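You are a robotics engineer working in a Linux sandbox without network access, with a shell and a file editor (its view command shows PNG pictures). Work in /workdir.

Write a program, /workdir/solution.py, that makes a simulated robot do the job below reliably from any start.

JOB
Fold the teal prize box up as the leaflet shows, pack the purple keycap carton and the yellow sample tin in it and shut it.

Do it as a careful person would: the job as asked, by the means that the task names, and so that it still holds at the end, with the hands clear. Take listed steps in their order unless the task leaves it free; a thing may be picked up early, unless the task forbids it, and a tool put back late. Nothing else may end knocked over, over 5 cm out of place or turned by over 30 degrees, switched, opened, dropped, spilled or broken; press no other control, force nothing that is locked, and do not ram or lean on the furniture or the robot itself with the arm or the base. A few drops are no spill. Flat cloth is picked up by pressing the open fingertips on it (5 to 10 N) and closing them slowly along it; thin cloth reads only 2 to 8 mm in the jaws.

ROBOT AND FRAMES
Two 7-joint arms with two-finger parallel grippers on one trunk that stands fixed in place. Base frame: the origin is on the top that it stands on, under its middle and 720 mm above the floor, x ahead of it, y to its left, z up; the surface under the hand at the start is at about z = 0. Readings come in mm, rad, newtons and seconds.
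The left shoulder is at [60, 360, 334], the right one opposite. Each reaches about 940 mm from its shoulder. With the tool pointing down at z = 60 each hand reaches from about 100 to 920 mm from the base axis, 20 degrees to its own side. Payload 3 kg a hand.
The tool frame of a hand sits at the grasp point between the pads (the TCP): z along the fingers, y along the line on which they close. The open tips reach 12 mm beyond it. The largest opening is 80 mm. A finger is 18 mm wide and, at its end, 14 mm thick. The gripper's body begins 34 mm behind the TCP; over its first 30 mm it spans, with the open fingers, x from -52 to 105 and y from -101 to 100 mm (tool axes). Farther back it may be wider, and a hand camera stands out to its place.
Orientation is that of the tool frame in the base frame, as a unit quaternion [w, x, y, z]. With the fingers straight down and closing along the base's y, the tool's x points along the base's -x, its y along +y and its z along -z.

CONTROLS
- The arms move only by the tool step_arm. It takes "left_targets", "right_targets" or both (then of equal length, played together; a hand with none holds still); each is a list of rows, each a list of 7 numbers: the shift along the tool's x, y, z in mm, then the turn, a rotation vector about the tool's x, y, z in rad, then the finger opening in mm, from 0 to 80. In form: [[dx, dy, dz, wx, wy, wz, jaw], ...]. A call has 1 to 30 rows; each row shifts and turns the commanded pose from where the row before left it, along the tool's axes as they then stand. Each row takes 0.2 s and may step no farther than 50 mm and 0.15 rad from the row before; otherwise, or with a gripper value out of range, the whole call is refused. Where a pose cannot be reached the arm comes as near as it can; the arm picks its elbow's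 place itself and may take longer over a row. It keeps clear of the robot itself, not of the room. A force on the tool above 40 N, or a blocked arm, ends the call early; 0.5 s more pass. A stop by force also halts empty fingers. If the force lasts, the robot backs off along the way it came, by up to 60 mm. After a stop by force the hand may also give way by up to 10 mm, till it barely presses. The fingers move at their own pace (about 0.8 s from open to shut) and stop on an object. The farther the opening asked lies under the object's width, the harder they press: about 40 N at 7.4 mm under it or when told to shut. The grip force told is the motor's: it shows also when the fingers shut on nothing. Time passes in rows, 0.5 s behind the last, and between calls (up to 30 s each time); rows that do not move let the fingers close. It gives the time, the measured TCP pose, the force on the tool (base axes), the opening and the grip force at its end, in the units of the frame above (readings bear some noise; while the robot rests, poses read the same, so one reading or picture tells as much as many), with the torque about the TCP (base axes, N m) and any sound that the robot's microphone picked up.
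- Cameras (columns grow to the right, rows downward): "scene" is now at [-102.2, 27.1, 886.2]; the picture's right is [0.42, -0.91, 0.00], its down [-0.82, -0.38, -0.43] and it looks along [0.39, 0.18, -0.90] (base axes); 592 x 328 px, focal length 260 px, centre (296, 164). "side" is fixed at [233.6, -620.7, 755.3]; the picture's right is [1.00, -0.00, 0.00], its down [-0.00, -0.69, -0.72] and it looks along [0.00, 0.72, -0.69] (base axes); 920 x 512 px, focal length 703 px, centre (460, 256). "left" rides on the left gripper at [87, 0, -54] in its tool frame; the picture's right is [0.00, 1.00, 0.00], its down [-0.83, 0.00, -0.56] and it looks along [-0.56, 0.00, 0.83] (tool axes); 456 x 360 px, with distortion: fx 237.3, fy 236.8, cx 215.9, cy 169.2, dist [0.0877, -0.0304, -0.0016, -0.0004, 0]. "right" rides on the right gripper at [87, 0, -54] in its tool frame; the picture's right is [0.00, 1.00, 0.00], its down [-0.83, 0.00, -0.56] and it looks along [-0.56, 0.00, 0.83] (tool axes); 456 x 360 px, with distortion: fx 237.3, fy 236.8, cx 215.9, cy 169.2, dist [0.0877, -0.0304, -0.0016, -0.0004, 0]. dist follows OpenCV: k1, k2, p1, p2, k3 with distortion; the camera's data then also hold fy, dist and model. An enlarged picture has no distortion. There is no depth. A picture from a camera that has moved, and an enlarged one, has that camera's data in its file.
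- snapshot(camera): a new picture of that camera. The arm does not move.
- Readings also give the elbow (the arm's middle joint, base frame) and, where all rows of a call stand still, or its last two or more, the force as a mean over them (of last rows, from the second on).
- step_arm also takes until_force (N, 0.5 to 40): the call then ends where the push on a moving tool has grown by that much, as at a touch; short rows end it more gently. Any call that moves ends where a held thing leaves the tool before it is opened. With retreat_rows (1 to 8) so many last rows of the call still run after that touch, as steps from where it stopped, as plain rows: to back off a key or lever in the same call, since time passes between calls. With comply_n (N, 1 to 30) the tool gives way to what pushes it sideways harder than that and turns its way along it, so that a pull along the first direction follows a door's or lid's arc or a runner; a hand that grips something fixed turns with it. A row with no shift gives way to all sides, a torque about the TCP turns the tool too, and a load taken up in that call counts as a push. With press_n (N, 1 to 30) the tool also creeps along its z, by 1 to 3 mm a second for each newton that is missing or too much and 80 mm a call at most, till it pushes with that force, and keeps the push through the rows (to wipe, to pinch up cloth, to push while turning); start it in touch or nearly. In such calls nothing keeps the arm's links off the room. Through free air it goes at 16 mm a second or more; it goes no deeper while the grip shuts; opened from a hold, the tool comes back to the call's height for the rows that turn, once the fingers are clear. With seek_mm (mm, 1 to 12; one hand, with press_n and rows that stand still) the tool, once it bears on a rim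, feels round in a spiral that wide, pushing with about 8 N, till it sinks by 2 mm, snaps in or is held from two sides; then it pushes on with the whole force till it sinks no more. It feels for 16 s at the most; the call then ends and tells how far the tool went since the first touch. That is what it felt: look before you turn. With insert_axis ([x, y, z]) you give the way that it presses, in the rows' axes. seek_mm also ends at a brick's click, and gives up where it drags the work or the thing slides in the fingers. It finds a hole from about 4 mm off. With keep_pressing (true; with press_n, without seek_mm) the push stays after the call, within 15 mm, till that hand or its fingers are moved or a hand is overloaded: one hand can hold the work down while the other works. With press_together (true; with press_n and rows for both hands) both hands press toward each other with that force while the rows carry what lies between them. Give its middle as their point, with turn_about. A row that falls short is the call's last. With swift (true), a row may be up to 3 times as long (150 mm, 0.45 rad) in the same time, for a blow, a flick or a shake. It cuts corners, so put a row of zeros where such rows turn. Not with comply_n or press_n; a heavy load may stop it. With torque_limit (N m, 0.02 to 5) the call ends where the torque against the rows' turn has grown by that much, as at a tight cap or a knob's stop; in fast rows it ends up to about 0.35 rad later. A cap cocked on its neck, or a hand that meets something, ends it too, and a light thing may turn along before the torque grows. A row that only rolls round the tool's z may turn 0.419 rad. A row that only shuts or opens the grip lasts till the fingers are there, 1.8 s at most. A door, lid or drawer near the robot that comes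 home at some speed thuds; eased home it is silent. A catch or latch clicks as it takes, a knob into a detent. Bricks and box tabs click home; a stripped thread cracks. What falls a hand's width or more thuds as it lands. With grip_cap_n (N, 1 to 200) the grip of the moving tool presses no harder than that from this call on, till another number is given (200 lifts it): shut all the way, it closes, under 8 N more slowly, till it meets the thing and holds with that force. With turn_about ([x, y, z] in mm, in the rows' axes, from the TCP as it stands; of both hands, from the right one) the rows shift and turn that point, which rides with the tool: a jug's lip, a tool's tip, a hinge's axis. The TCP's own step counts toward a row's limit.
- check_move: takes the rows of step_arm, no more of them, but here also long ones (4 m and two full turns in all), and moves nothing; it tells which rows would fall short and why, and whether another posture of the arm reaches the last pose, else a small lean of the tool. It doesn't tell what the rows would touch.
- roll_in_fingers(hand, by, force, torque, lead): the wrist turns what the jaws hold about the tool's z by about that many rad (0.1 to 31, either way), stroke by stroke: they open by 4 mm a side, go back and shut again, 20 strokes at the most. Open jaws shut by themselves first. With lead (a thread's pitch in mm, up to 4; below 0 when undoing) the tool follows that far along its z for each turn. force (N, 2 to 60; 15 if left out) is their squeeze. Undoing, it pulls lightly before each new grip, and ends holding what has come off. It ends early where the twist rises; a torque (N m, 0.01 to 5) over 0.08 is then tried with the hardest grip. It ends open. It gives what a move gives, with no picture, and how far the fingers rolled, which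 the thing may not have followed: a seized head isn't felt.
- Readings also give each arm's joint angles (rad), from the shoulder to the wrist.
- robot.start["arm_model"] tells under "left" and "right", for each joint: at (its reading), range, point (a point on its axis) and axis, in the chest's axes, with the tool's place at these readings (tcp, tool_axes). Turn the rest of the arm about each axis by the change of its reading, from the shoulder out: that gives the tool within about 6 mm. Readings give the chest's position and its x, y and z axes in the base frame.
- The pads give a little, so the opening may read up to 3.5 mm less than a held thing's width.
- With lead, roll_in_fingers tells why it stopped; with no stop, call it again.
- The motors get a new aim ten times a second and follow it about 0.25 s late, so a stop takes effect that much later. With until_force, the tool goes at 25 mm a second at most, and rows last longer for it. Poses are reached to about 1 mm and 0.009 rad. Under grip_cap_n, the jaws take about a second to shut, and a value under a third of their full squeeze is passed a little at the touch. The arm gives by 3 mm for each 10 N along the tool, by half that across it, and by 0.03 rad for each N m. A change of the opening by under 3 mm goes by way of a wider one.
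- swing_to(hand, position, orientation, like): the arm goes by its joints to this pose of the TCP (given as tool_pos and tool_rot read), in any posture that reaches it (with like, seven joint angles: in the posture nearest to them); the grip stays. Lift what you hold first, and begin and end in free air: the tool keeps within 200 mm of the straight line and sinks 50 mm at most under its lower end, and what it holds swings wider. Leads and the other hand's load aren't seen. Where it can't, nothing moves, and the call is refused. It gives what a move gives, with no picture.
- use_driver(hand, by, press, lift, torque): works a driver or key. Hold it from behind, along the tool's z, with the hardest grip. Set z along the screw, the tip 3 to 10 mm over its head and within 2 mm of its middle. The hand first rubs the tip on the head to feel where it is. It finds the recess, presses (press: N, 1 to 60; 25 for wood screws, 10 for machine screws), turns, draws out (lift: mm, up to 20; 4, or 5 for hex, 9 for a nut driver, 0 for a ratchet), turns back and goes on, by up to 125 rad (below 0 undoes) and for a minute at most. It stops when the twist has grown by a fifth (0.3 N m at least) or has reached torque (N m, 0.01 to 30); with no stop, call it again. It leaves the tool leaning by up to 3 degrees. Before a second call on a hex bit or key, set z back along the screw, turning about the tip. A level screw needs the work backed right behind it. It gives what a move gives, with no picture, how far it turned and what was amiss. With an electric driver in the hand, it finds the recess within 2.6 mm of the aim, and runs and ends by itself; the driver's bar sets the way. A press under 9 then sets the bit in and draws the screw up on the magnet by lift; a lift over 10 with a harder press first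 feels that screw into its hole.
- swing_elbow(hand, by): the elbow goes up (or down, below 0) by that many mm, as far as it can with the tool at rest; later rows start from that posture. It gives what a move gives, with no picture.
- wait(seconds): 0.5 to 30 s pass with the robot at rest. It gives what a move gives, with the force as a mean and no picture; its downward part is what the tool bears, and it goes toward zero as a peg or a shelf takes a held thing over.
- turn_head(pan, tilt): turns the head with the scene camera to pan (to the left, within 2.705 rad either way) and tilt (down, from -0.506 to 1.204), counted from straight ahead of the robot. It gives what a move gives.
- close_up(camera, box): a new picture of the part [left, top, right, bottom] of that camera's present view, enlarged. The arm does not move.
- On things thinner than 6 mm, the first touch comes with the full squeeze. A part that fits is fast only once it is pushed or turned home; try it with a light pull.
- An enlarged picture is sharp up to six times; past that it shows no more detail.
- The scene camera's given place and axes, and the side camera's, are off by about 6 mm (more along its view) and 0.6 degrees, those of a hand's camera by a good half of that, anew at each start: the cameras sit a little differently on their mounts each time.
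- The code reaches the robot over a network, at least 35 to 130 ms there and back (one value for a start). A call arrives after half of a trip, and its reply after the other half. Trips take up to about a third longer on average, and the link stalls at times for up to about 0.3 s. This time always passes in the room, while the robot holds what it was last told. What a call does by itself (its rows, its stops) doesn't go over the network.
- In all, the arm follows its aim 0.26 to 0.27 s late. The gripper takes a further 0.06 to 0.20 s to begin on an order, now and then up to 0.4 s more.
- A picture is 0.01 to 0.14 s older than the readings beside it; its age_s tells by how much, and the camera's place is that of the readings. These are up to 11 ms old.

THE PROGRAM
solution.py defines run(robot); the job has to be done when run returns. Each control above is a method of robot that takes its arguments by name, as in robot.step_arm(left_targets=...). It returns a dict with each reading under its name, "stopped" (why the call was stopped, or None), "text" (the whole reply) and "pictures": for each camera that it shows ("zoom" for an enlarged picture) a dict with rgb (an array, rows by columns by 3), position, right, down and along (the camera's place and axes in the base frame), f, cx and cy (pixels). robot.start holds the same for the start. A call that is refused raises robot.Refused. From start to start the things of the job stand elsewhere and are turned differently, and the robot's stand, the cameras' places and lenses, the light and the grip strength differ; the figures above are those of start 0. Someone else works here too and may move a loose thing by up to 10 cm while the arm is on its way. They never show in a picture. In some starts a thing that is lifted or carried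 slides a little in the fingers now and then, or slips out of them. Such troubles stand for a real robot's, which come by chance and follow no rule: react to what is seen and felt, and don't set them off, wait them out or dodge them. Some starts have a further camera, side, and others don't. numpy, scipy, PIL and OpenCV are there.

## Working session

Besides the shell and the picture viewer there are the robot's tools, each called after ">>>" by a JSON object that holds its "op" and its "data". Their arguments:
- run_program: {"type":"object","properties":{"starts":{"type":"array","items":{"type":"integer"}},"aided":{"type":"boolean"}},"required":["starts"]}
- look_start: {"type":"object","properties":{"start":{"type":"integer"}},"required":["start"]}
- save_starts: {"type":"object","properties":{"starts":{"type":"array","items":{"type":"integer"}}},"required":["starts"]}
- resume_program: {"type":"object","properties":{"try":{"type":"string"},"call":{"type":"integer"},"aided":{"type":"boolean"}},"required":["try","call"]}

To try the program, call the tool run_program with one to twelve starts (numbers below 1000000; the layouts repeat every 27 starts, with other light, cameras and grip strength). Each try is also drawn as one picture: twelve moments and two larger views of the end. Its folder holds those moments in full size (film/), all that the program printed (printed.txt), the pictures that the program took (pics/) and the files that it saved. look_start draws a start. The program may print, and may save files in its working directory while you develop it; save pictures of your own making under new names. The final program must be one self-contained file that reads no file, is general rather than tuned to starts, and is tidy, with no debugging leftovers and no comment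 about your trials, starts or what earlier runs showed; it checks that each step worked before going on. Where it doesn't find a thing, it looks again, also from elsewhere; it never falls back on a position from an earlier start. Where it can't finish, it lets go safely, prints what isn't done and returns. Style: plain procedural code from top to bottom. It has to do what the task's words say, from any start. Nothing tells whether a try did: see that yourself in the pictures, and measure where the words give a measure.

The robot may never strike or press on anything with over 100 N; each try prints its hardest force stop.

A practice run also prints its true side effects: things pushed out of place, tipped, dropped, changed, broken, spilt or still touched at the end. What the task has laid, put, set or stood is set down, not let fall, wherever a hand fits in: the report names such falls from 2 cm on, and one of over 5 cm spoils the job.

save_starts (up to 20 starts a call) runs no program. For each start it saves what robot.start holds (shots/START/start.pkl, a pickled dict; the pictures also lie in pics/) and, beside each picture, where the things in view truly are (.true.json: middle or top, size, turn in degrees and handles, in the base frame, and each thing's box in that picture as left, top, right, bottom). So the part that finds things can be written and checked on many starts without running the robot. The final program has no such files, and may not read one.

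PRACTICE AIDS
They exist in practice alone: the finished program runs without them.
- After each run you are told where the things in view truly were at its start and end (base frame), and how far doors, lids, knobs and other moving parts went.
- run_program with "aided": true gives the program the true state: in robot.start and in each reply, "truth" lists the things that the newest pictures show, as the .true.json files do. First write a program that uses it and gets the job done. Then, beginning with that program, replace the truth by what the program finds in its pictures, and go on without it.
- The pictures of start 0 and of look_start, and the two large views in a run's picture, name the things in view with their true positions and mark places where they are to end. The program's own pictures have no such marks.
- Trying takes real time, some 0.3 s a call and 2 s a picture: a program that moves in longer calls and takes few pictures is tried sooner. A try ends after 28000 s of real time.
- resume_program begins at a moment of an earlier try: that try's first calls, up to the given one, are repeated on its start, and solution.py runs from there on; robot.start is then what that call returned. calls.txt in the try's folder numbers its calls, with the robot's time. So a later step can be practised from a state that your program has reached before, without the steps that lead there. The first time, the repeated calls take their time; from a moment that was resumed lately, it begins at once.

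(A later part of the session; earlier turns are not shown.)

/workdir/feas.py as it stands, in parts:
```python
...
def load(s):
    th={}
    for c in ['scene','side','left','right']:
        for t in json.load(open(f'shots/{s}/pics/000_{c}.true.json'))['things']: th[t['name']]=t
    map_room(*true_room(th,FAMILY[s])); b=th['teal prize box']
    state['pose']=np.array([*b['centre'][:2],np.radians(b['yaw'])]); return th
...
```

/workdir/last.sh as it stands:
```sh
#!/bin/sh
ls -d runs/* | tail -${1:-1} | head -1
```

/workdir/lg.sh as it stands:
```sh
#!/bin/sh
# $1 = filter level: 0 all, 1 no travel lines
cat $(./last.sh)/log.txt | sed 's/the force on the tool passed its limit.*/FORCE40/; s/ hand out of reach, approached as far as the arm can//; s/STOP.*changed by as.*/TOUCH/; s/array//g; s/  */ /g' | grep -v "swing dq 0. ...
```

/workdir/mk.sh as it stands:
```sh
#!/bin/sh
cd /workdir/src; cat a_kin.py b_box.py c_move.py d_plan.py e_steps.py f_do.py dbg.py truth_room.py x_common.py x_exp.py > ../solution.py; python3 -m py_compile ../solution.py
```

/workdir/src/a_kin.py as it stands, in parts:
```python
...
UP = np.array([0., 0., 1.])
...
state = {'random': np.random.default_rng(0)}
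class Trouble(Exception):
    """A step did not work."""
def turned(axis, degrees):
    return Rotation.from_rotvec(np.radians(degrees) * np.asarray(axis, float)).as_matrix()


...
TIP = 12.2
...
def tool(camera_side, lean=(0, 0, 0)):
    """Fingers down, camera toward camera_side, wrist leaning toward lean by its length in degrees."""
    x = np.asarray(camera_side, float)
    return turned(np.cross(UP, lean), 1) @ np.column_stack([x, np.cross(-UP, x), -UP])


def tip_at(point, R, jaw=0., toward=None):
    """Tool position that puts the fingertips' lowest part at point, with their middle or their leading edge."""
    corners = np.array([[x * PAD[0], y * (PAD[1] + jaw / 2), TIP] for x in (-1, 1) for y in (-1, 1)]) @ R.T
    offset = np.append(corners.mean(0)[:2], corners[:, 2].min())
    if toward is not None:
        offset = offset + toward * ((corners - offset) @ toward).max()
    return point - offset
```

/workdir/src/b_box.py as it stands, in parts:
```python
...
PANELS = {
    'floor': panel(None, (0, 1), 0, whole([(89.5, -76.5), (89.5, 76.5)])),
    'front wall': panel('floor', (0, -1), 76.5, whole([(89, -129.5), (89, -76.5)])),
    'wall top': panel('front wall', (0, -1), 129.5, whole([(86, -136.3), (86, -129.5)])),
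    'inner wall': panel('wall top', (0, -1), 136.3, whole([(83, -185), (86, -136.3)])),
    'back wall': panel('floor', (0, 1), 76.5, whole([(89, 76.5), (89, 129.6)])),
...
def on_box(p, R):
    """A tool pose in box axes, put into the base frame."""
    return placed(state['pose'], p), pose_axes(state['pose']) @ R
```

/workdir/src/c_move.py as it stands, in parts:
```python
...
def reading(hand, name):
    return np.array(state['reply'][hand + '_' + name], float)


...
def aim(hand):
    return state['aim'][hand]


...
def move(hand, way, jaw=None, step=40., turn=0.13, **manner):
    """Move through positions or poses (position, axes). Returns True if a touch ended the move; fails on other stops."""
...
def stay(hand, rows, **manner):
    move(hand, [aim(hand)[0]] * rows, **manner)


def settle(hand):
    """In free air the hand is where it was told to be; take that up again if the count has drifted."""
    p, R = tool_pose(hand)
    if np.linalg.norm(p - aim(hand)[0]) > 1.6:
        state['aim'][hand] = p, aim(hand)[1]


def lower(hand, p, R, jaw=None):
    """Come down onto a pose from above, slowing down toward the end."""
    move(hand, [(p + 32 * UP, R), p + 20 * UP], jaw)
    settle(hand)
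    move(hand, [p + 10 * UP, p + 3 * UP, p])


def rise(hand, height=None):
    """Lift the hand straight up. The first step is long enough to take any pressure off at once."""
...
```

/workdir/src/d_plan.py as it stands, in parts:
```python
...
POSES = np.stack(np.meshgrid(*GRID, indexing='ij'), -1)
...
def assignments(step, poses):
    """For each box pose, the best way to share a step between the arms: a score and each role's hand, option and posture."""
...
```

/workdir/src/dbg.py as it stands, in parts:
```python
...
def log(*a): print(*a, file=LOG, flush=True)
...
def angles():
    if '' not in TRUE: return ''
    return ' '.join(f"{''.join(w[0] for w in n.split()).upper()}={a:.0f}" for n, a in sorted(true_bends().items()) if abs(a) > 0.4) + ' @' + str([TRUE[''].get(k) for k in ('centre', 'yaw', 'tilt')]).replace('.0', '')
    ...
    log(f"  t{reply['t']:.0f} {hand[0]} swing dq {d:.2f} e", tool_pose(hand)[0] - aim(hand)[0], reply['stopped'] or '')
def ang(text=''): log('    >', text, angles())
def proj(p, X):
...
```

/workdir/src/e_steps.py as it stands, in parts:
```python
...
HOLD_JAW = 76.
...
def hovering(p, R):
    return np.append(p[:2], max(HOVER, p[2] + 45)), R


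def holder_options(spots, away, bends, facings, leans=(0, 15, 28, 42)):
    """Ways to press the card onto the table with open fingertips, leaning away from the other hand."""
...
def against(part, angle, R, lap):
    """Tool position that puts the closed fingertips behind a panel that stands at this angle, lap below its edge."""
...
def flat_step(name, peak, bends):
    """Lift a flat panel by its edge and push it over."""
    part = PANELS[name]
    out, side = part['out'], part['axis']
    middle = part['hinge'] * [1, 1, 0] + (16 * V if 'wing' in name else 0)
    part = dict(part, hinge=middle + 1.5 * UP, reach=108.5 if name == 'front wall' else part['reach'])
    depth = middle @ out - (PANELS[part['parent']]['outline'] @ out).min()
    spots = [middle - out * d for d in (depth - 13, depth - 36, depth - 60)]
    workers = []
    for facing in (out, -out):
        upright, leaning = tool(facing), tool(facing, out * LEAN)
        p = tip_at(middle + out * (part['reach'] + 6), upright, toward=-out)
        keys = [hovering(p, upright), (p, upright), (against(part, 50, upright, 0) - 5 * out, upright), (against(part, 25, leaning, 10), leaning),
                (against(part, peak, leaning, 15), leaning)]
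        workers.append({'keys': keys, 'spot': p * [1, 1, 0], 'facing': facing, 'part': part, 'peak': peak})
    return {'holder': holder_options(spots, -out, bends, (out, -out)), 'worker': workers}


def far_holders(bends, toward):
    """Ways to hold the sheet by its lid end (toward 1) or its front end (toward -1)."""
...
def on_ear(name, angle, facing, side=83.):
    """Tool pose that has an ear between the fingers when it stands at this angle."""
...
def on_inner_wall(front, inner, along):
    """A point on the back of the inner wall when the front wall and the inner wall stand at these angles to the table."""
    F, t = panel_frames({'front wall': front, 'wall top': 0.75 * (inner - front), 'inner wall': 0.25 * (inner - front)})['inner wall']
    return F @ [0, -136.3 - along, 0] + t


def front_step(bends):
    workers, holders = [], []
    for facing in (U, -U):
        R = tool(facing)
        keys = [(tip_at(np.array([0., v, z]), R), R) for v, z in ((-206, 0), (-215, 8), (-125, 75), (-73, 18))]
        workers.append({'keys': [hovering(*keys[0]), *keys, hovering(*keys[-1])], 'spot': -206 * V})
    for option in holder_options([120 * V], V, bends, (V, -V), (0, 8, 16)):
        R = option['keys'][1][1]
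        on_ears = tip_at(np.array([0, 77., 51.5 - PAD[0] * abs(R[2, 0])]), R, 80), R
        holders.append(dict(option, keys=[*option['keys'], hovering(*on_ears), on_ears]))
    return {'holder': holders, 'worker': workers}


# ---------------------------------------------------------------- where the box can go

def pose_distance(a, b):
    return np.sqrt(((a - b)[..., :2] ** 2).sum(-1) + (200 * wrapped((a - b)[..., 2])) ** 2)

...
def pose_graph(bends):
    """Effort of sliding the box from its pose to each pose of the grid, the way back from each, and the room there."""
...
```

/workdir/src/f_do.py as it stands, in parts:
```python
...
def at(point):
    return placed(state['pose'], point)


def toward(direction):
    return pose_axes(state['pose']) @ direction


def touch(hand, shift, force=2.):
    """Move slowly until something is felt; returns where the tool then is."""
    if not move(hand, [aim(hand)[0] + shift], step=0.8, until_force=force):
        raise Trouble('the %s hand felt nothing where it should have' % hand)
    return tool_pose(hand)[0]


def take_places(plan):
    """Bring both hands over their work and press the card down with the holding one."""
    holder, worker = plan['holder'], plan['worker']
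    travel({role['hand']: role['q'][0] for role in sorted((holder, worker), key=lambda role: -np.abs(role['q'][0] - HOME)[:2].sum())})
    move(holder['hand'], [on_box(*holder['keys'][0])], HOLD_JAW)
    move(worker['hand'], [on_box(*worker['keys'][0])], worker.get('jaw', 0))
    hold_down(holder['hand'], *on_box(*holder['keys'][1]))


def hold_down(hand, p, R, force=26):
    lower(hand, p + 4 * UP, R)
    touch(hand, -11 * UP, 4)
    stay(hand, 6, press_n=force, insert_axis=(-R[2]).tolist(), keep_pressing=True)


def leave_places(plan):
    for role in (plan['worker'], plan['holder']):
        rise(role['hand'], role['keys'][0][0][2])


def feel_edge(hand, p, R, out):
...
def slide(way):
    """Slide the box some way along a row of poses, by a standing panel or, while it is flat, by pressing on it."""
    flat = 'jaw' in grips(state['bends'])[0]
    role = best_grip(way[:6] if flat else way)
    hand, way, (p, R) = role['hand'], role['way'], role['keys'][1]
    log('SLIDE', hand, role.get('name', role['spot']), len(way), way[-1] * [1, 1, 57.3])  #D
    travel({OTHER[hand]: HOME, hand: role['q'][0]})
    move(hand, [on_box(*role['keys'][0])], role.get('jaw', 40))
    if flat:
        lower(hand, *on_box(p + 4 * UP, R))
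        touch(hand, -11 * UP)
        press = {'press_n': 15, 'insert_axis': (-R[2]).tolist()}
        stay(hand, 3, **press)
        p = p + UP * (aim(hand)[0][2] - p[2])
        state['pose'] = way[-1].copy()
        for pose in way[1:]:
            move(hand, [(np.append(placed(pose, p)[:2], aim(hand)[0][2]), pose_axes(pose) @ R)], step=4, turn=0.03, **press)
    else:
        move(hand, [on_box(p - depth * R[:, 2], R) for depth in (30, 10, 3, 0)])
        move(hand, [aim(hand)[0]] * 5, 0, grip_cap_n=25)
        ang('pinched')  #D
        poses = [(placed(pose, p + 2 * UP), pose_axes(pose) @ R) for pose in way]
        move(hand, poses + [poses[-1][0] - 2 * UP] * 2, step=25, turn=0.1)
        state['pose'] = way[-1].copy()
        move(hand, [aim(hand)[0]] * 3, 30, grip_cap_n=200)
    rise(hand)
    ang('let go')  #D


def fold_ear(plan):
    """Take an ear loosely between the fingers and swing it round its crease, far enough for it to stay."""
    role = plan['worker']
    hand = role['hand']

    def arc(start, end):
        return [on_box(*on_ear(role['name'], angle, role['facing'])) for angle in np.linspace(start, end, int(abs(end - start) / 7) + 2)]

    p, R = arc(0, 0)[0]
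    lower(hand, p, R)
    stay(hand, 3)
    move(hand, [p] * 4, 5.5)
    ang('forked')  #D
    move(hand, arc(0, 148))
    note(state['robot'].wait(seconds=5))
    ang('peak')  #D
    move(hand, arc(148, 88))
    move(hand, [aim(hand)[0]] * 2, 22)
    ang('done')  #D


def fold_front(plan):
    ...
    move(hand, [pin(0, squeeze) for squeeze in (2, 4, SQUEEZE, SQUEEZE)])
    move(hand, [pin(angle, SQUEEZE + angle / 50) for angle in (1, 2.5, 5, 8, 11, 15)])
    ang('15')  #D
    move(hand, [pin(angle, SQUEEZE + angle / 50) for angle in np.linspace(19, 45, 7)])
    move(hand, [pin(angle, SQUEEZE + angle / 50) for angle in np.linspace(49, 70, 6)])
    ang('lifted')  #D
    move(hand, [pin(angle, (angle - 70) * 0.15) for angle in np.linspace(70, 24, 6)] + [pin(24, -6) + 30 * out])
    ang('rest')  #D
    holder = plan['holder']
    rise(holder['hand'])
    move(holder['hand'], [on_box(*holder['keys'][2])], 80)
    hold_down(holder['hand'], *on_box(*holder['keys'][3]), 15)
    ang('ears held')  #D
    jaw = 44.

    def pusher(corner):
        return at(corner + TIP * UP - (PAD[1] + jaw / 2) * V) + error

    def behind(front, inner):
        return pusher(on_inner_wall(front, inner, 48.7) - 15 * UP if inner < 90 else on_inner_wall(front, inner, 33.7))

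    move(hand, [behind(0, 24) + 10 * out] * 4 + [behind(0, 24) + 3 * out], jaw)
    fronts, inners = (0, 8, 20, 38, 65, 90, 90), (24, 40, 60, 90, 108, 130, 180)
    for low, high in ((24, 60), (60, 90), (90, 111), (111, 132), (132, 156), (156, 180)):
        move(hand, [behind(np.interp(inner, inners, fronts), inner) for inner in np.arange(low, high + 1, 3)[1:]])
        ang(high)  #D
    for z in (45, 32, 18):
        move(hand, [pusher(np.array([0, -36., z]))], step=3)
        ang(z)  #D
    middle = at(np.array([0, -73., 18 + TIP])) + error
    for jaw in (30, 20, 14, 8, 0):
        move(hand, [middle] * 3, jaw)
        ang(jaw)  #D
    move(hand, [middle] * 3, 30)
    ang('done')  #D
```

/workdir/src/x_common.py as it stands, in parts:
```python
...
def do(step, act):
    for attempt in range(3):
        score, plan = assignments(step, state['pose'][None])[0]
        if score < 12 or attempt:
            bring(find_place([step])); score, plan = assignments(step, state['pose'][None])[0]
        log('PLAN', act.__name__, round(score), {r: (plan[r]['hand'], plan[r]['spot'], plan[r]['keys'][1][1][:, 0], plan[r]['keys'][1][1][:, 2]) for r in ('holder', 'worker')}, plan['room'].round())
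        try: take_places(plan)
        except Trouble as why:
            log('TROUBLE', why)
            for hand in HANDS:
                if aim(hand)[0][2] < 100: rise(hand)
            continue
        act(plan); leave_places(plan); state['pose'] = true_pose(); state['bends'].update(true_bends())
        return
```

```bash
cd /workdir && python3 - <<'E'
s=open('src/e_steps.py').read()
a=s.index("    for option in holder_options([120"); b=s.index("    return {'holder': holders, 'worker': workers}")
s=s[:a]+'''    holders = holder_options([120 * V], V, bends, (V, -V)) + [dict(option, cost=option['cost'] + 6) for option in far_holders(bends, 1)]
'''+s[b:]
s=s.replace("    workers, holders = [], []\n","    workers = []\n")
open('src/e_steps.py','w').write(s)
s=open('src/f_do.py').read()
a=s.index("    holder = plan['holder']\n    rise"); b=s.index("    def pusher")
s=s[:a]+"    jaw = 38.\n\n"+s[b:]
a=s.index("    middle = at(")
s=s[:a]+'''    for jaw in (30, 22, 15):
        move(hand, [at(np.array([0, -79 + jaw / 2, 18 + TIP])) + error] * 3, jaw)
        ang(jaw)  #D
    stay(hand, 10, press_n=25)
    ang('pressed')  #D
    move(hand, [aim(hand)[0] + 2 * out] * 10, 6, press_n=25)
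    ang('squeezed')  #D
    move(hand, [aim(hand)[0]] * 3, 30)
    ang('done')  #D
'''
open('src/f_do.py','w').write(s)
E
./mk.sh
```

```text
(no output)
```

>>> {"op": "resume_program", "data": {"try": "038_start23", "call": 402, "aided": true}}

```text
start 23: the program crashed; ended at 897 s after 30 calls; force stops 1, the hardest at 43 N; side effects: prize box inner is still touched; prize box back is still touched; picture: runs/040_start23/film.png
truly, at the start (base frame, mm): teal prize box middle [121.0, 161.0, 2.0], turned -83.0 degrees; purple keycap carton middle [94.0, 625.0, 16.0], turned -34.0 degrees; teal prize box inside top [122.0, 161.0, 3.0], turned -83.0 degrees; yellow sample tin middle [162.0, 579.0, 16.0], turned -34.0 degrees; prizes board middle [121.0, 593.0, 4.0], turned -34.0 degrees; leaflet middle [648.0, 267.0, 133.0], turned -90.0 degrees; teal prize box right lid wing middle [336.0, 80.0, 2.0], turned to 0.0 degrees (shut 90.0, open 0.0); teal prize box lid flap middle [413.0, 195.0, 2.0], turned to -0.0 degrees (shut 90.0, open 0.0); orange t-shirt middle [358.0, 668.0, 28.0]; teal t-shirt middle [606.0, -289.0, 28.0]; teal prize box lid middle [321.0, 184.0, 2.0], turned to -0.0 degrees (shut 90.0, open 0.0); folded purple t-shirt middle [370.0, -281.0, 31.0], turned -89.0 degrees; teal prize box right back ear middle [236.0, 57.0, 2.0], turned to 0.0 degrees (shut 90.0, open 0.0); folded purple t-shirt middle [364.0, -276.0, 10.0], turned -91.0 degrees
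truly, at the end (base frame, mm): teal prize box middle [377.0, 42.0, 2.0], turned 60.0 degrees; purple keycap carton middle [94.0, 625.0, 16.0], turned -34.0 degrees; teal prize box inside top [375.0, 42.0, 3.0], turned 60.0 degrees; yellow sample tin middle [162.0, 579.0, 16.0], turned -34.0 degrees; teal prize box back wall middle [287.0, 93.0, 2.0], turned to 0.0 degrees (shut 90.0, open 0.0); teal prize box wall top middle [438.0, 6.0, 56.0], turned to 57.6 degrees (shut 90.0, open 0.0); teal prize box inner wall middle [413.0, 21.0, 63.0], turned to 18.2 degrees (shut 90.0, open 0.0); teal prize box front wall middle [442.0, 4.0, 28.0], turned to 93.2 degrees (shut 90.0, open 0.0); teal prize box left back ear middle [278.0, 23.0, 33.0], turned to 83.7 degrees (shut 90.0, open 0.0); teal prize box right back ear middle [344.0, 136.0, 32.0], turned to 85.1 degrees (shut 90.0, open 0.0); teal prize box right front ear middle [464.0, 69.0, 32.0], turned to 113.0 degrees (shut 90.0, open 0.0); teal prize box left front ear middle [396.0, -48.0, 32.0], turned to 113.8 degrees (shut 90.0, open 0.0); teal prize box lid middle [202.0, 142.0, 2.0], turned to 0.0 degrees (shut 90.0, open 0.0); teal prize box right side middle [424.0, 123.0, 28.0], turned to 80.9 degrees (shut 90.0, open 0.0); teal prize box left side middle [330.0, -40.0, 28.0], turned to 80.3 degrees (shut 90.0, open 0.0); teal prize box left lid wing middle [147.0, 52.0, 2.0], turned to 0.2 degrees (shut 90.0, open 0.0)
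truly, parts that move: teal prize box right lid wing turns from 90 (shut) to 0 (open) degrees: 0 at the start, 0 to 0.2 on the way, 0.2 at the end; teal prize box lid flap turns from 90 (shut) to 0 (open) degrees: -0 at the start, -0 to 0.2 on the way, 0.2 at the end; teal prize box lid turns from 90 (shut) to 0 (open) degrees: -0 at the start, -0 to 0.6 on the way, 0 at the end; teal prize box right back ear turns from 90 (shut) to 0 (open) degrees: 0 at the start, 0 to 85.1 on the way, 85.1 at the end; teal prize box right side turns from 90 (shut) to 0 (open) degrees: 75.1 at the start, 75.1 to 80.9 on the way, 80.9 at the end; teal prize box right front ear turns from 90 (shut) to 0 (open) degrees: 83.7 at the start, 83.7 to 115.2 on the way, 113 at the end; teal prize box back wall turns from 90 (shut) to 0 (open) degrees: 0 at the start, -0.1 to 3 on the way, 0 at the end; teal prize box front wall turns from 90 (shut) to 0 (open) degrees: 5.6 at the start, 5.6 to 94.3 on the way, 93.2 at the end
Traceback (most recent call last):
  File "solution.py", line 1041, in run
    do(front_step(b), fold_front)
    ~~^^^^^^^^^^^^^^^^^^^^^^^^^^^
  File "solution.py", line 1032, in do
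    act(plan); leave_places(plan); state['pose'] = true_pose(); state['bends'].update(true_bends())
    ~~~^^^^^^
  File "solution.py", line 902, in fold_front
    move(hand, [pusher(np.array([0, -36., z]))], step=3)
    ~~~~^^^^^^^^^^^^^^^^^^^^^^^^^^^^^^^^^^^^^^^^^^^^^^^^
  File "solution.py", line 259, in move
    raise Trouble('the %s hand was stopped or fell short' % hand)
<run_path>.Trouble: the right hand was stopped or fell short
```

```bash
cd /workdir; ./lg.sh 1 200 | sed 's/ L=-*[01]//; s/ .BE=..//g' | sed -n '/PLAN/p;/> 111/,$p'; grep -i -h "sound\|click" $(./last.sh)/full.txt
```

```text
PLAN fold_front 21 {'holder': ('left', ([ 0., 120., 0.]), ([0., 1., 0.]), ([ 0., 0., -1.])), 'worker': ('right', ([ -0., -206., -0.]), ([-1., 0., 0.]), ([ 0., 0., -1.]))} 29.0
 > 111 BW=2 FW=66 IW=10 LFE=85 LS=83 RFE=84 RS=75 WT=35 @[[379, 40, 5], 60, 3]
 > 132 BW=2 FW=90 IW=10 LFE=93 LS=82 RFE=97 RS=75 WT=32 @[[379, 40, 5], 60, 2]
 t893 r [ 0. -75.4 86.5] e [ 0. -0.8 0.3] F [-1. -3.1 1.5] j 37.3 
 > 156 BW=1 FW=94 IW=14 LFE=120 LS=81 RFE=108 RS=78 WT=45 @[[379, 40, 3], 60, 1]
 t896 r [ -0.1 -72.4 75.6] e [-0.1 -2.4 4.8] F [-2.3 -5.7 12.2] j 36.9 
 > 180 FW=94 IW=19 LFE=118 LS=79 RFE=115 RS=80 WT=55 @[[379, 40, 2], 60, 0]
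 t897 r [ 0.1 -72.1 75.5] e [0. 0. 0.] F [-1.4 -1.2 4.7] j 41.3 STOP row 5 (right hand): FORCE40
```

```bash
cd /workdir && python3 - <<'E'
s=open('src/f_do.py').read()
s=s.replace("fronts, inners = (0, 8, 20, 38, 65, 90, 90), (24, 40, 60, 90, 108, 130, 180)","fronts, inners = (0, 8, 20, 38, 62, 80, 84, 85), (24, 40, 60, 90, 108, 132, 156, 180)")
s=s.replace("np.array([0, -36., z])","np.array([0, -39., z])")
s=s.replace("jaw = 38.","jaw = 36.")
open('src/f_do.py','w').write(s)
s=open('src/dbg.py').read()
s=s.replace("def ang(text=''): log('    >', text, angles())","def ang(text=''): log('    >', text, angles(), state['reply'].get('sound') or '')")
open('src/dbg.py','w').write(s)
E
./mk.sh
```

```text
(no output)
```

>>> {"op": "resume_program", "data": {"try": "038_start23", "call": 402, "aided": true}}

```text
start 23: the program ran to its end; ended at 923 s after 47 calls; force stops 0; side effects: none; picture: runs/041_start23/film.png
truly, at the start (base frame, mm): teal prize box middle [121.0, 161.0, 2.0], turned -83.0 degrees; purple keycap carton middle [94.0, 625.0, 16.0], turned -34.0 degrees; teal prize box inside top [122.0, 161.0, 3.0], turned -83.0 degrees; yellow sample tin middle [162.0, 579.0, 16.0], turned -34.0 degrees; prizes board middle [121.0, 593.0, 4.0], turned -34.0 degrees; leaflet middle [648.0, 267.0, 133.0], turned -90.0 degrees; teal prize box right lid wing middle [336.0, 80.0, 2.0], turned to 0.0 degrees (shut 90.0, open 0.0); teal prize box lid flap middle [413.0, 195.0, 2.0], turned to -0.0 degrees (shut 90.0, open 0.0); orange t-shirt middle [358.0, 668.0, 28.0]; teal t-shirt middle [606.0, -289.0, 28.0]; teal prize box lid middle [321.0, 184.0, 2.0], turned to -0.0 degrees (shut 90.0, open 0.0); folded purple t-shirt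 middle [370.0, -281.0, 31.0], turned -89.0 degrees; teal prize box right back ear middle [236.0, 57.0, 2.0], turned to 0.0 degrees (shut 90.0, open 0.0); folded purple t-shirt middle [364.0, -276.0, 10.0], turned -91.0 degrees
truly, at the end (base frame, mm): teal prize box middle [380.0, 40.0, 2.0], turned 60.0 degrees; purple keycap carton middle [94.0, 625.0, 16.0], turned -34.0 degrees; teal prize box inside top [379.0, 41.0, 3.0], turned 60.0 degrees; yellow sample tin middle [162.0, 579.0, 16.0], turned -34.0 degrees; orange t-shirt middle [358.0, 668.0, 28.0]
truly, parts that move: teal prize box right lid wing turns from 90 (shut) to 0 (open) degrees: 0 at the start, 0 to 0.2 on the way, 0.2 at the end; teal prize box lid flap turns from 90 (shut) to 0 (open) degrees: -0 at the start, -0 to 0.2 on the way, 0.2 at the end; teal prize box lid turns from 90 (shut) to 0 (open) degrees: -0 at the start, -0 to 0.6 on the way, 0 at the end; teal prize box right back ear turns from 90 (shut) to 0 (open) degrees: 0 at the start, 0 to 85.1 on the way, 85 at the end; teal prize box right side turns from 90 (shut) to 0 (open) degrees: 75.1 at the start, 75.1 to 89.4 on the way, 80.5 at the end; teal prize box right front ear turns from 90 (shut) to 0 (open) degrees: 83.7 at the start, 83.7 to 105.7 on the way, 84 at the end; teal prize box back wall turns from 90 (shut) to 0 (open) degrees: 0 at the start, -0.1 to 2.3 on the way, -0 at the end; teal prize box front wall turns from 90 (shut) to 0 (open) degrees: 5.6 at the start, 5.6 to 90.6 on the way, 50.3 at the end
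```

```bash
cd /workdir; ./lg.sh 1 200 | sed 's/ L=-*[01]//; s/ .BE=..//g' | sed -n '/PLAN/p;/> 111/,$p'; grep -i -h "sound\|click" $(./last.sh)/full.txt
```

```text
PLAN fold_front 21 {'holder': ('left', ([ 0., 120., 0.]), ([0., 1., 0.]), ([ 0., 0., -1.])), 'worker': ('right', ([ -0., -206., -0.]), ([-1., 0., 0.]), ([ 0., 0., -1.]))} 29.0
 > 111 BW=1 FW=61 IW=12 LFE=84 LS=83 RFE=84 RS=75 WT=38 @[[379, 40, 3], 60, 1] 
 > 132 FW=82 IW=11 LFE=88 LS=82 RFE=87 RS=75 WT=35 @[[379, 40, 2], 60, 0] 
 t893 r [ 0.8 -79. 87.8] e [0.8 0.6 1.8] F [-2.1 -0. 5.7] j 36.0 
 > 156 FW=88 IW=16 LFE=92 LS=82 RFE=98 RS=77 WT=48 @[[379, 40, 2], 60, 0] 
 t896 r [ 0.8 -72.4 74. ] e [0.8 1.6 3.3] F [-2. 1.9 8.2] j 36.4 
 > 180 FW=90 IW=27 LFE=96 LS=83 RFE=106 RS=82 WT=57 @[[379, 40, 2], 60, 0] 
 t897 r [ 0.8 -71.2 61.4] e [0.8 0.5 4.2] F [-0.4 0.2 9.1] j 35.8 
 > 45 FW=91 IW=49 LFE=94 LS=87 RFE=94 RS=87 WT=69 @[[379, 40, 2], 60, 0] 
 t899 r [ 1.4 -69.5 46.1] e [1.4 2.2 1.9] F [1.1 2. 2.9] j 36.3 
 > 32 FW=88 IW=52 LFE=89 LS=89 RFE=89 RS=89 WT=88 @[[379, 40, 2], 60, 0] 
 t900 r [ 1. -70.2 31.4] e [1. 1.6 1.2] F [1. 1.4 3.1] j 36.3 
 > 18 FW=89 IW=64 LFE=90 LS=89 RFE=90 RS=89 WT=90 @[[379, 40, 2], 60, 0] 
 > 30 FW=89 IW=60 LFE=90 LS=89 RFE=90 RS=89 WT=92 @[[379, 40, 2], 60, 0] 
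 t904 r [ 0.3 -67.1 30.8] e [0. 0. 0.] F [ 0.3 -1.2 0.5] j 24.0 STOP row 3 (right hand): the held thing left the tool; the comma 
 > 22 FW=89 IW=67 LFE=90 LS=90 RFE=90 RS=89 WT=93 @[[379, 40, 2], 60, 0] 
 t906 r [ 0.4 -68.9 30.8] e [0.4 2.8 0.6] F [-1.2 4.3 3.6] j 20.3 
 > 15 FW=89 IW=75 LFE=90 LS=89 RFE=90 RS=89 WT=89 @[[380, 40, 2], 60, 0] 
 t909 r [ 0.7 -69.1 30.6] e [0.7 2.6 0. ] F [-8.5 6.7 26.3] j 19.9 
 > pressed FW=89 IW=75 LFE=90 LS=89 RFE=90 RS=89 WT=88 @[[380, 40, 2], 60, 0] 
 t911 r [ 0.8 -69.8 30.7] e [0.8 3.9 0. ] F [-8. 7.9 24.3] j 18.7 
 > squeezed FW=89 IW=80 LFE=90 LS=89 RFE=90 RS=89 WT=85 @[[380, 40, 2], 60, 0] 
 t914 r [ 0.8 -70.4 32.1] e [0.8 3.3 1.4] F [0.1 1.6 2.2] j 30.1 
 > done FW=88 IW=77 LFE=90 LS=88 RFE=90 RS=88 WT=80 @[[380, 40, 2], 60, 0] 
 > SEE FW=50 IW=46 LFE=84 LS=84 RFE=84 RS=80 WT=53 @[[380, 40, 2], 60, 0] 
```

```bash
cd /workdir && python3 - <<'E'
s=open('src/f_do.py').read()
s=s.replace("for z in (45, 32, 18):","for z in (45, 32, 12):")
a=s.index("    for jaw in (30, 22, 15)")
s=s[:a]+'''
    def astride(jaw, roll=0.):
        tilted = turned(toward(U), roll) @ R
        return at(np.array([0, -77.5 + jaw / 2, 12])) + error - TIP * tilted[:, 2], tilted

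    move(hand, [astride(26)] * 3, 26)
    ang(26)  #D
    move(hand, [astride(18)] * 6, 0)
    ang(0)  #D
    for roll, jaw in ((4, 14), (8, 10), (0, 10), (-3, 10)):
        move(hand, [astride(jaw, roll)] * 3, turn=0.03)
        ang(roll)  #D
    move(hand, [astride(10)] * 4, 11)
    stay(hand, 10, press_n=25)
    ang('pressed')  #D
    move(hand, [aim(hand)[0]] * 3, 30)
    ang('done')  #D
'''
open('src/f_do.py','w').write(s)
E
./mk.sh
```

```text
(no output)
```

>>> {"op": "resume_program", "data": {"try": "038_start23", "call": 402, "aided": true}}

```text
start 23: the program crashed; ended at 898 s after 31 calls; force stops 1, the hardest at 45 N; side effects: prize box inner is still touched; prize box back is still touched; picture: runs/042_start23/film.png
truly, at the start (base frame, mm): teal prize box middle [121.0, 161.0, 2.0], turned -83.0 degrees; purple keycap carton middle [94.0, 625.0, 16.0], turned -34.0 degrees; teal prize box inside top [122.0, 161.0, 3.0], turned -83.0 degrees; yellow sample tin middle [162.0, 579.0, 16.0], turned -34.0 degrees; prizes board middle [121.0, 593.0, 4.0], turned -34.0 degrees; leaflet middle [648.0, 267.0, 133.0], turned -90.0 degrees; teal prize box right lid wing middle [336.0, 80.0, 2.0], turned to 0.0 degrees (shut 90.0, open 0.0); teal prize box lid flap middle [413.0, 195.0, 2.0], turned to -0.0 degrees (shut 90.0, open 0.0); orange t-shirt middle [358.0, 668.0, 28.0]; teal t-shirt middle [606.0, -289.0, 28.0]; teal prize box lid middle [321.0, 184.0, 2.0], turned to -0.0 degrees (shut 90.0, open 0.0); folded purple t-shirt middle [370.0, -281.0, 31.0], turned -89.0 degrees; teal prize box right back ear middle [236.0, 57.0, 2.0], turned to 0.0 degrees (shut 90.0, open 0.0); folded purple t-shirt middle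 [364.0, -276.0, 10.0], turned -91.0 degrees
truly, at the end (base frame, mm): teal prize box middle [379.0, 41.0, 2.0], turned 60.0 degrees; purple keycap carton middle [94.0, 625.0, 16.0], turned -34.0 degrees; teal prize box inside top [378.0, 42.0, 3.0], turned 60.0 degrees; yellow sample tin middle [162.0, 579.0, 16.0], turned -34.0 degrees; teal prize box wall top middle [442.0, 5.0, 57.0], turned to 52.7 degrees (shut 90.0, open 0.0); teal prize box back wall middle [290.0, 93.0, 2.0], turned to -0.0 degrees (shut 90.0, open 0.0); teal prize box inner wall middle [417.0, 19.0, 59.0], turned to 36.1 degrees (shut 90.0, open 0.0); teal prize box front wall middle [445.0, 3.0, 28.0], turned to 91.0 degrees (shut 90.0, open 0.0); teal prize box right front ear middle [471.0, 62.0, 31.0], turned to 97.3 degrees (shut 90.0, open 0.0); teal prize box left front ear middle [408.0, -49.0, 31.0], turned to 96.7 degrees (shut 90.0, open 0.0); teal prize box left back ear middle [281.0, 24.0, 31.0], turned to 83.7 degrees (shut 90.0, open 0.0); teal prize box right back ear middle [346.0, 134.0, 31.0], turned to 85.1 degrees (shut 90.0, open 0.0); teal prize box lid middle [205.0, 142.0, 2.0], turned to 0.0 degrees (shut 90.0, open 0.0); teal prize box right side middle [426.0, 122.0, 28.0], turned to 82.8 degrees (shut 90.0, open 0.0); teal prize box left side middle [333.0, -39.0, 28.0], turned to 83.4 degrees (shut 90.0, open 0.0); teal prize box left lid wing middle [150.0, 52.0, 2.0], turned to 0.2 degrees (shut 90.0, open 0.0)
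truly, parts that move: teal prize box right lid wing turns from 90 (shut) to 0 (open) degrees: 0 at the start, 0 to 0.2 on the way, 0.2 at the end; teal prize box lid flap turns from 90 (shut) to 0 (open) degrees: -0 at the start, -0 to 0.2 on the way, 0.2 at the end; teal prize box lid turns from 90 (shut) to 0 (open) degrees: -0 at the start, -0 to 0.6 on the way, 0 at the end; teal prize box right back ear turns from 90 (shut) to 0 (open) degrees: 0 at the start, 0 to 85.1 on the way, 85.1 at the end; teal prize box right side turns from 90 (shut) to 0 (open) degrees: 75.1 at the start, 75.1 to 83.6 on the way, 82.8 at the end; teal prize box right front ear turns from 90 (shut) to 0 (open) degrees: 83.7 at the start, 83.7 to 106.7 on the way, 97.3 at the end; teal prize box back wall turns from 90 (shut) to 0 (open) degrees: 0 at the start, -0.1 to 3.8 on the way, -0 at the end; teal prize box front wall turns from 90 (shut) to 0 (open) degrees: 5.6 at the start, 5.6 to 91.4 on the way, 91 at the end
Traceback (most recent call last):
  File "solution.py", line 1049, in run
    do(front_step(b), fold_front)
    ~~^^^^^^^^^^^^^^^^^^^^^^^^^^^
  File "solution.py", line 1040, in do
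    act(plan); leave_places(plan); state['pose'] = true_pose(); state['bends'].update(true_bends())
    ~~~^^^^^^
  File "solution.py", line 902, in fold_front
    move(hand, [pusher(np.array([0, -39., z]))], step=3)
    ~~~~^^^^^^^^^^^^^^^^^^^^^^^^^^^^^^^^^^^^^^^^^^^^^^^^
  File "solution.py", line 259, in move
    raise Trouble('the %s hand was stopped or fell short' % hand)
<run_path>.Trouble: the right hand was stopped or fell short
```

```bash
cd /workdir; ./lg.sh 0 200 | sed 's/ L=-*[01]//; s/ .BE=..//g' | sed -n '/> 132/,/> done/p;/SEE/p'; grep -i -h "sound\|click" $(./last.sh)/full.txt
```

```text
 > SEE @[[379, 40, 2], 60, 0] 
 > SEE @[[379, 40, 2], 60, 0] 
 > 132 BW=1 FW=84 IW=9 LFE=88 LS=82 RFE=88 RS=75 WT=33 @[[379, 40, 3], 60, 1] 
 t893 r [ 0.7 -80.2 87.9] e [ 0.7 -0.5 1.9] F [-1. -0.9 4.5] j 35.6 
 > 156 FW=91 IW=13 LFE=96 LS=82 RFE=101 RS=75 WT=43 @[[379, 40, 2], 60, 0] 
 t896 r [ 0.6 -74.1 74.7] e [ 0.6 -0. 4. ] F [-0.6 -0.4 8.3] j 35.9 
 > 180 FW=91 IW=27 LFE=98 LS=83 RFE=107 RS=81 WT=54 @[[379, 40, 2], 60, 0] 
 t897 r [ 0.5 -73.4 70.2] e [ 0.5 -1.4 13. ] F [-10.3 -2.9 32.4] j 35.1 
 > 45 FW=91 IW=42 LFE=98 LS=83 RFE=106 RS=84 WT=52 @[[379, 40, 2], 60, 0] 
 t898 r [ 1.5 -73.2 71.8] e [0. 0. 0.] F [-2. -0.2 6.4] j 35.9 STOP row 3 (right hand): FORCE40
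```

```bash
cd /workdir && python3 - <<'E'
s=open('src/e_steps.py').read()
a=s.index("def front_step"); b=s.index('# ---------------------------------------------------------------- where the box')
s=s[:a]+'''def front_step(bends):
    """One hand holds a side upright by pinching it, so that the front wall has something to stop against."""
    workers, holders = [], []
    for facing in (1, -1):
        R = tool(facing * U)
        for u in (0, 45, -45):
            keys = [(tip_at(np.array(point, float), R), R) for point in ((0, -206, 0), (u, -215, 8), (u, -125, 75), (u, -73, 10))]
            workers.append({'keys': [hovering(*keys[0]), *keys, hovering(*keys[-1])], 'spot': -206 * V, 'shift': u})
        for sign in (1, -1):
            for v, lean in ((50, 0), (50, 15), (50, 30), (15, 0)):
                R = tool(facing * V, lean * V)
                p = np.array([sign * 89.5, v, 45.])
                holders.append({'keys': [hovering(p, R), (p, R)], 'spot': np.zeros(3), 'pinch': True, 'cost': lean / 6})
    return {'holder': holders, 'worker': workers}


'''+s[b:]
open('src/e_steps.py','w').write(s)
E
cat > tmp/t4.py <<'E'
import sys; sys.argv=['x']
exec(open('feas.py').read().split("if __name__")[0])
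b={n:84 for n in PANELS if 'ear' in n or 'side' in n}
st=front_step(b)
simple=dict(st,holder=holder_options([120 * V], V, b, (V, -V)) +far_holders(b, 1))
ears=dict(st,holder=[{'keys':[hovering(p,R),(p,R)],'spot':np.zeros(3)} for R in (tool(V),tool(-V)) for p in [np.array([0,77,63.])]])
for s in (23,5,0,11):
    load(s); eff,bef,room=pose_graph(b); I=np.nonzero(room>8)[0]; J=np.random.default_rng(0).permutation(I)[:300]; P=POSES.reshape(-1,3)[J]
    out=[]
    for x in (st,simple,ears):
        sc=np.array([r[0] for r in assignments(x,P)]); out.append(((sc>5).sum(),(sc>14).sum()))
    print(s,len(I),out)
E
python3 tmp/t4.py | sed 's/np.int64//g'
```

```text
23 4308 [((40), (7)), ((65), (41)), ((0), (0))]
5 2226 [((25), (7)), ((66), (40)), ((0), (0))]
0 1892 [((23), (8)), ((56), (32)), ((0), (0))]
11 2690 [((40), (14)), ((55), (41)), ((0), (0))]
```

```bash
cd /workdir && sed -i 's/for u in (0, 45, -45):/for u in (60, -60):/; s/((50, 0), (50, 15), (50, 30), (15, 0))/((54, 0), (54, 15), (54, 30))/' src/e_steps.py && python3 tmp/t4.py | sed 's/np.int64//g'
```

```text
23 4308 [((71), (35)), ((64), (39)), ((50), (8))]
5 2226 [((35), (14)), ((60), (38)), ((10), (0))]
0 1892 [((39), (14)), ((53), (32)), ((10), (0))]
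11 2690 [((54), (29)), ((52), (37)), ((18), (0))]
```

```bash
cd /workdir && python3 - <<'E'
s=open('src/f_do.py').read()
s=s.replace("""    move(holder['hand'], [on_box(*holder['keys'][0])], HOLD_JAW)
""","""    move(holder['hand'], [on_box(*holder['keys'][0])], holder.get('jaw', HOLD_JAW))
""")
s=s.replace("""    hold_down(holder['hand'], *on_box(*holder['keys'][1]))
""","""    (pinch if holder.get('pinch') else hold_down)(holder['hand'], *on_box(*holder['keys'][1]))


def pinch(hand, p, R):
    \"\"\"Take a standing panel firmly between the fingers.\"\"\"
    move(hand, [(p - depth * R[:, 2], R) for depth in (36, 24)])
    settle(hand)
    move(hand, [p - depth * R[:, 2] for depth in (10, 3, 0, 0)])
    move(hand, [p] * 5, 0)
    ang('pinched')  #D
    if not 1.2 < reading(hand, 'opening') < 8:
        raise Trouble('the %s hand did not get hold of the card' % hand)
""")
s=s.replace("""    for role in (plan['worker'], plan['holder']):
        rise(""","""    for role in (plan['worker'], plan['holder']):
        if role.get('pinch'):
            move(role['hand'], [aim(role['hand'])[0]] * 2, 30)
        rise(""")
s=s.replace("""        move(hand, [on_box(p - depth * R[:, 2], R) for depth in (30, 10, 3, 0)])
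        move(hand, [aim(hand)[0]] * 5, 0, grip_cap_n=25)
        ang('pinched')  #D
""","""        pinch(hand, *on_box(p, R))
""").replace("30, grip_cap_n=200)","30)")
s=s.replace("""    move(hand, arc(148, 88))
    move(hand, [aim(hand)[0]] * 2, 22)
""","""    move(hand, arc(148, 86))
    move(hand, [aim(hand)[0]] * 2 + [on_box(*on_ear(role['name'], 86, role['facing'], 91))] * 3, 0, step=4)
    ang('nudged')  #D
    move(hand, [aim(hand)[0]] * 2, 22)
""")
s=s.replace("""    jaw = 36.

""","""    jaw = 36.
    error = error + toward(role['shift'] * U)

""")
s=s.replace("(0, 8, 20, 38, 62, 80, 84, 85)","(0, 8, 20, 38, 62, 82, 86, 87)").replace("np.array([0, -39., z])","np.array([0, -37., z])")
s=s.replace("((24, 60), (60, 90), (90, 111), (111, 132), (132, 156), (156, 180))","((24, 90), (90, 132), (132, 156), (156, 180))")
open('src/f_do.py','w').write(s)
s=open('src/e_steps.py').read()
s=s.replace("'pinch': True, 'cost'","'pinch': True, 'jaw': 44, 'cost'")
open('src/e_steps.py','w').write(s)
E
sed -i 's/if score < 12 or attempt/if score < 9 or attempt/' src/x_common.py; ./mk.sh
```

```text
(no output)
```

>>> {"op": "resume_program", "data": {"try": "038_start23", "call": 402, "aided": true}}

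```text
start 23: the program crashed; ended at 898 s after 28 calls; force stops 1, the hardest at 42 N; side effects: prize box inner is still touched; prize box left side is still touched; picture: runs/043_start23/film.png
truly, at the start (base frame, mm): teal prize box middle [121.0, 161.0, 2.0], turned -83.0 degrees; purple keycap carton middle [94.0, 625.0, 16.0], turned -34.0 degrees; teal prize box inside top [122.0, 161.0, 3.0], turned -83.0 degrees; yellow sample tin middle [162.0, 579.0, 16.0], turned -34.0 degrees; prizes board middle [121.0, 593.0, 4.0], turned -34.0 degrees; leaflet middle [648.0, 267.0, 133.0], turned -90.0 degrees; teal prize box right lid wing middle [336.0, 80.0, 2.0], turned to 0.0 degrees (shut 90.0, open 0.0); teal prize box lid flap middle [413.0, 195.0, 2.0], turned to -0.0 degrees (shut 90.0, open 0.0); orange t-shirt middle [358.0, 668.0, 28.0]; teal t-shirt middle [606.0, -289.0, 28.0]; teal prize box lid middle [321.0, 184.0, 2.0], turned to -0.0 degrees (shut 90.0, open 0.0); folded purple t-shirt middle [370.0, -281.0, 31.0], turned -89.0 degrees; teal prize box right back ear middle [236.0, 57.0, 2.0], turned to 0.0 degrees (shut 90.0, open 0.0); folded purple t-shirt middle [364.0, -276.0, 10.0], turned -91.0 degrees
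truly, at the end (base frame, mm): teal prize box middle [377.0, 44.0, 2.0], turned 61.0 degrees; purple keycap carton middle [94.0, 625.0, 16.0], turned -34.0 degrees; teal prize box inside top [376.0, 44.0, 3.0], turned 61.0 degrees; yellow sample tin middle [162.0, 579.0, 16.0], turned -34.0 degrees; teal prize box right front ear middle [469.0, 62.0, 28.0], turned to 93.3 degrees (shut 90.0, open 0.0); teal prize box left back ear middle [281.0, 27.0, 28.0], turned to 83.7 degrees (shut 90.0, open 0.0); teal prize box left side middle [335.0, -35.0, 28.0], turned to 89.7 degrees (shut 90.0, open 0.0); teal prize box wall top middle [447.0, 6.0, 55.0], turned to 89.1 degrees (shut 90.0, open 0.0); teal prize box inner wall middle [422.0, 19.0, 50.0], turned to 18.9 degrees (shut 90.0, open 0.0); teal prize box front wall middle [447.0, 5.0, 28.0], turned to 83.1 degrees (shut 90.0, open 0.0); teal prize box right side middle [420.0, 122.0, 28.0], turned to 90.4 degrees (shut 90.0, open 0.0); teal prize box back wall middle [287.0, 93.0, 2.0], turned to -0.0 degrees (shut 90.0, open 0.0); teal prize box left front ear middle [413.0, -45.0, 28.0], turned to 89.2 degrees (shut 90.0, open 0.0); teal prize box right back ear middle [340.0, 132.0, 28.0], turned to 85.1 degrees (shut 90.0, open 0.0); teal prize box left lid wing middle [147.0, 49.0, 2.0], turned to 0.2 degrees (shut 90.0, open 0.0); teal prize box lid middle [201.0, 140.0, 2.0], turned to 0.0 degrees (shut 90.0, open 0.0)
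truly, parts that move: teal prize box right lid wing turns from 90 (shut) to 0 (open) degrees: 0 at the start, 0 to 0.2 on the way, 0.2 at the end; teal prize box lid flap turns from 90 (shut) to 0 (open) degrees: -0 at the start, -0 to -0 on the way, -0 at the end; teal prize box lid turns from 90 (shut) to 0 (open) degrees: -0 at the start, -0 to 0.1 on the way, 0 at the end; teal prize box right back ear turns from 90 (shut) to 0 (open) degrees: 0 at the start, 0 to 85.1 on the way, 85.1 at the end; teal prize box inner wall turns from 90 (shut) to 0 (open) degrees: 0.5 at the start, -0.1 to 19.7 on the way, 18.9 at the end; teal prize box wall top turns from 90 (shut) to 0 (open) degrees: -0.6 at the start, -0.6 to 89.3 on the way, 89.1 at the end; teal prize box front wall turns from 90 (shut) to 0 (open) degrees: 5.6 at the start, 5.6 to 83.2 on the way, 83.1 at the end; teal prize box left front ear turns from 90 (shut) to 0 (open) degrees: 83.8 at the start, 83.8 to 90.1 on the way, 89.2 at the end
Traceback (most recent call last):
  File "solution.py", line 1069, in run
    do(front_step(b), fold_front)
    ~~^^^^^^^^^^^^^^^^^^^^^^^^^^^
  File "solution.py", line 1060, in do
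    act(plan); leave_places(plan); state['pose'] = true_pose(); state['bends'].update(true_bends())
    ~~~^^^^^^
  File "solution.py", line 922, in fold_front
    move(hand, [pusher(np.array([0, -37., z]))], step=3)
    ~~~~^^^^^^^^^^^^^^^^^^^^^^^^^^^^^^^^^^^^^^^^^^^^^^^^
  File "solution.py", line 259, in move
    raise Trouble('the %s hand was stopped or fell short' % hand)
<run_path>.Trouble: the right hand was stopped or fell short
```

```bash
cd /workdir; ./lg.sh 0 200 | sed 's/ L=-*[01]//; s/ .BE=..//g' | sed -n '/PLAN/p;/> pinched/p;/edge err/,/> done/p;/SEE/p'; grep -i -h "sound\|click" $(./last.sh)/full.txt
```

```text
 > SEE @[[379, 40, 2], 60, 0] 
 > SEE @[[379, 40, 2], 60, 0] 
PLAN fold_front 15 {'holder': ('left', ([0., 0., 0.]), ([ 0. , 0.9, -0.5]), ([ 0. , -0.5, -0.9])), 'worker': ('right', ([ -0., -206., -0.]), ([-1., 0., 0.]), ([ 0., 0., -1.]))} 17.0
 > pinched FW=6 IW=0 LFE=84 LS=90 RFE=84 RS=75 WT=-1 @[[379, 40, 2], 60, 0] 
 edge error -0.810617847184302
 t872 r [ 0.1 -196.4 13.8] e [ 0.1 -3.2 1.3] F [ 2.7 -7.6 0.9] j 0.2 
 t874 r [ -0. -194.4 25.7] e [-0. -2.6 0.8] F [ 1.4 -6.1 1.5] j 0.2 
 > 15 FW=11 LFE=84 LS=90 RFE=84 RS=75 WT=1 @[[376, 41, 2], 60, 0] 
 t876 r [ 0.9 -183.9 49.3] e [ 0.9 -3.9 3. ] F [ 1.7 -8.7 3.7] j 0.2 
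 t878 r [ 2.3 -165.8 60.4] e [ 2.3 -2.4 2.7] F [ 0.4 -6.7 3.7] j 0.2 
 > lifted BW=-0 FW=8 IW=18 LFE=84 LS=90 RFE=84 RS=75 WT=37 @[[374, 42, 2], 61, 0] 
 t880 r [ -0.7 -231.1 38. ] e [-0.7 -0.4 1. ] F [-0.4 0.5 0.4] j 0.2 
 > rest FW=9 IW=5 LFE=84 LS=90 RFE=84 RS=75 WT=15 @[[378, 40, 2], 60, 0] 
 t882 r [ 61.3 -218.4 22.2] e [ 1.3 -2.6 3. ] F [ 1.9 -3.7 0.2] j 35.1 
 t887 r [ 60.4 -153.1 86.9] e [ 0.4 -0.1 0.2] F [ 0.4 -2.8 1.1] j 35.4 
 > 90 FW=34 IW=16 LFE=85 LS=90 RFE=84 RS=75 WT=39 @[[377, 43, 2], 61, 0] 
 t890 r [ 60.7 -90.5 100.5] e [0.7 0.3 2.3] F [-2.7 -0.5 3.1] j 35.8 
 > 132 FW=76 IW=14 LFE=89 LS=90 RFE=85 RS=75 WT=40 @[[377, 43, 2], 62, 0] 
 t892 r [ 60.8 -76.1 89. ] e [0.8 0.5 2.8] F [-0.6 -0.5 4.2] j 36.1 
 > 156 FW=81 IW=16 LFE=89 LS=89 RFE=92 RS=76 WT=55 @[[377, 43, 2], 62, 0] 
 t894 r [ 60.5 -69.4 75.7] e [0.5 1.6 4.9] F [0.9 1.9 7.6] j 36.3 
 > 180 FW=82 IW=18 LFE=89 LS=89 RFE=102 RS=82 WT=70 @[[377, 43, 2], 62, 0] 
 t896 r [ 60.7 -67.9 63.6] e [0.7 0.7 6.4] F [-6.7 -0.3 12.5] j 36.2 
 > 45 FW=83 IW=20 LFE=90 LS=90 RFE=98 RS=92 WT=89 @[[377, 43, 2], 62, 0] 
 t898 r [ 61.3 -67.3 63.8] e [0. 0. 0.] F [-0.9 0.2 6.1] j 36.2 STOP row 5 (right hand): FORCE40
```

```bash
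cd /workdir && python3 - <<'E'
s=open('src/f_do.py').read()
s=s.replace("""    (pinch if holder.get('pinch') else hold_down)(holder['hand'], *on_box(*holder['keys'][1]))
""","""    hand, (p, R) = holder['hand'], on_box(*holder['keys'][1])
    if holder.get('pinch'):
        pinch(hand, p, R)
    else:
        lower(hand, p + 4 * UP, R)
        touch(hand, -11 * UP, 4)
    stay(hand, 6, press_n=20 if holder.get('pinch') else 26, insert_axis=(-R[2]).tolist(), keep_pressing=True)
""")
a=s.index("def hold_down"); b=s.index("def leave_places")
s=s[:a]+s[b:]
s=s.replace("jaw = 36.","jaw = 58.")
s=s.replace("(0, 8, 20, 38, 62, 82, 86, 87)","(0, 8, 20, 38, 64, 88, 90, 90)")
s=s.replace("on_inner_wall(front, inner, 33.7))","on_inner_wall(front, inner, np.interp(inner, [120, 165], [33.7, 52])))")
a=s.index("    for z in (45, 32, 12)"); b=s.index("    def astride")
s=s[:a]+'''    for low, high in ((0, 20), (20, 40), (40, 55)):
        move(hand, [pusher(np.array([0, -55 + 37 * np.cos(a), 57 - 37 * np.sin(a)])) for a in np.radians(np.arange(low, high + 1, 4))])
        ang(180 + high)  #D
    move(hand, [pusher(np.array([0, -35., 12]))], step=3)
    ang('down')  #D

'''+s[b:]
s=s.replace("    move(hand, [astride(26)] * 3, 26)\n","    move(hand, [astride(44)] * 3, 44)\n    move(hand, [astride(26)] * 3, 26)\n")
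open('src/f_do.py','w').write(s)
s=open('src/e_steps.py').read()
s=s.replace("(u, -215, 8), (u, -125, 75)","(u, -228, 8), (u, -135, 75), (u, -60, 57)")
open('src/e_steps.py','w').write(s)
E
./mk.sh
```

```text
(no output)
```

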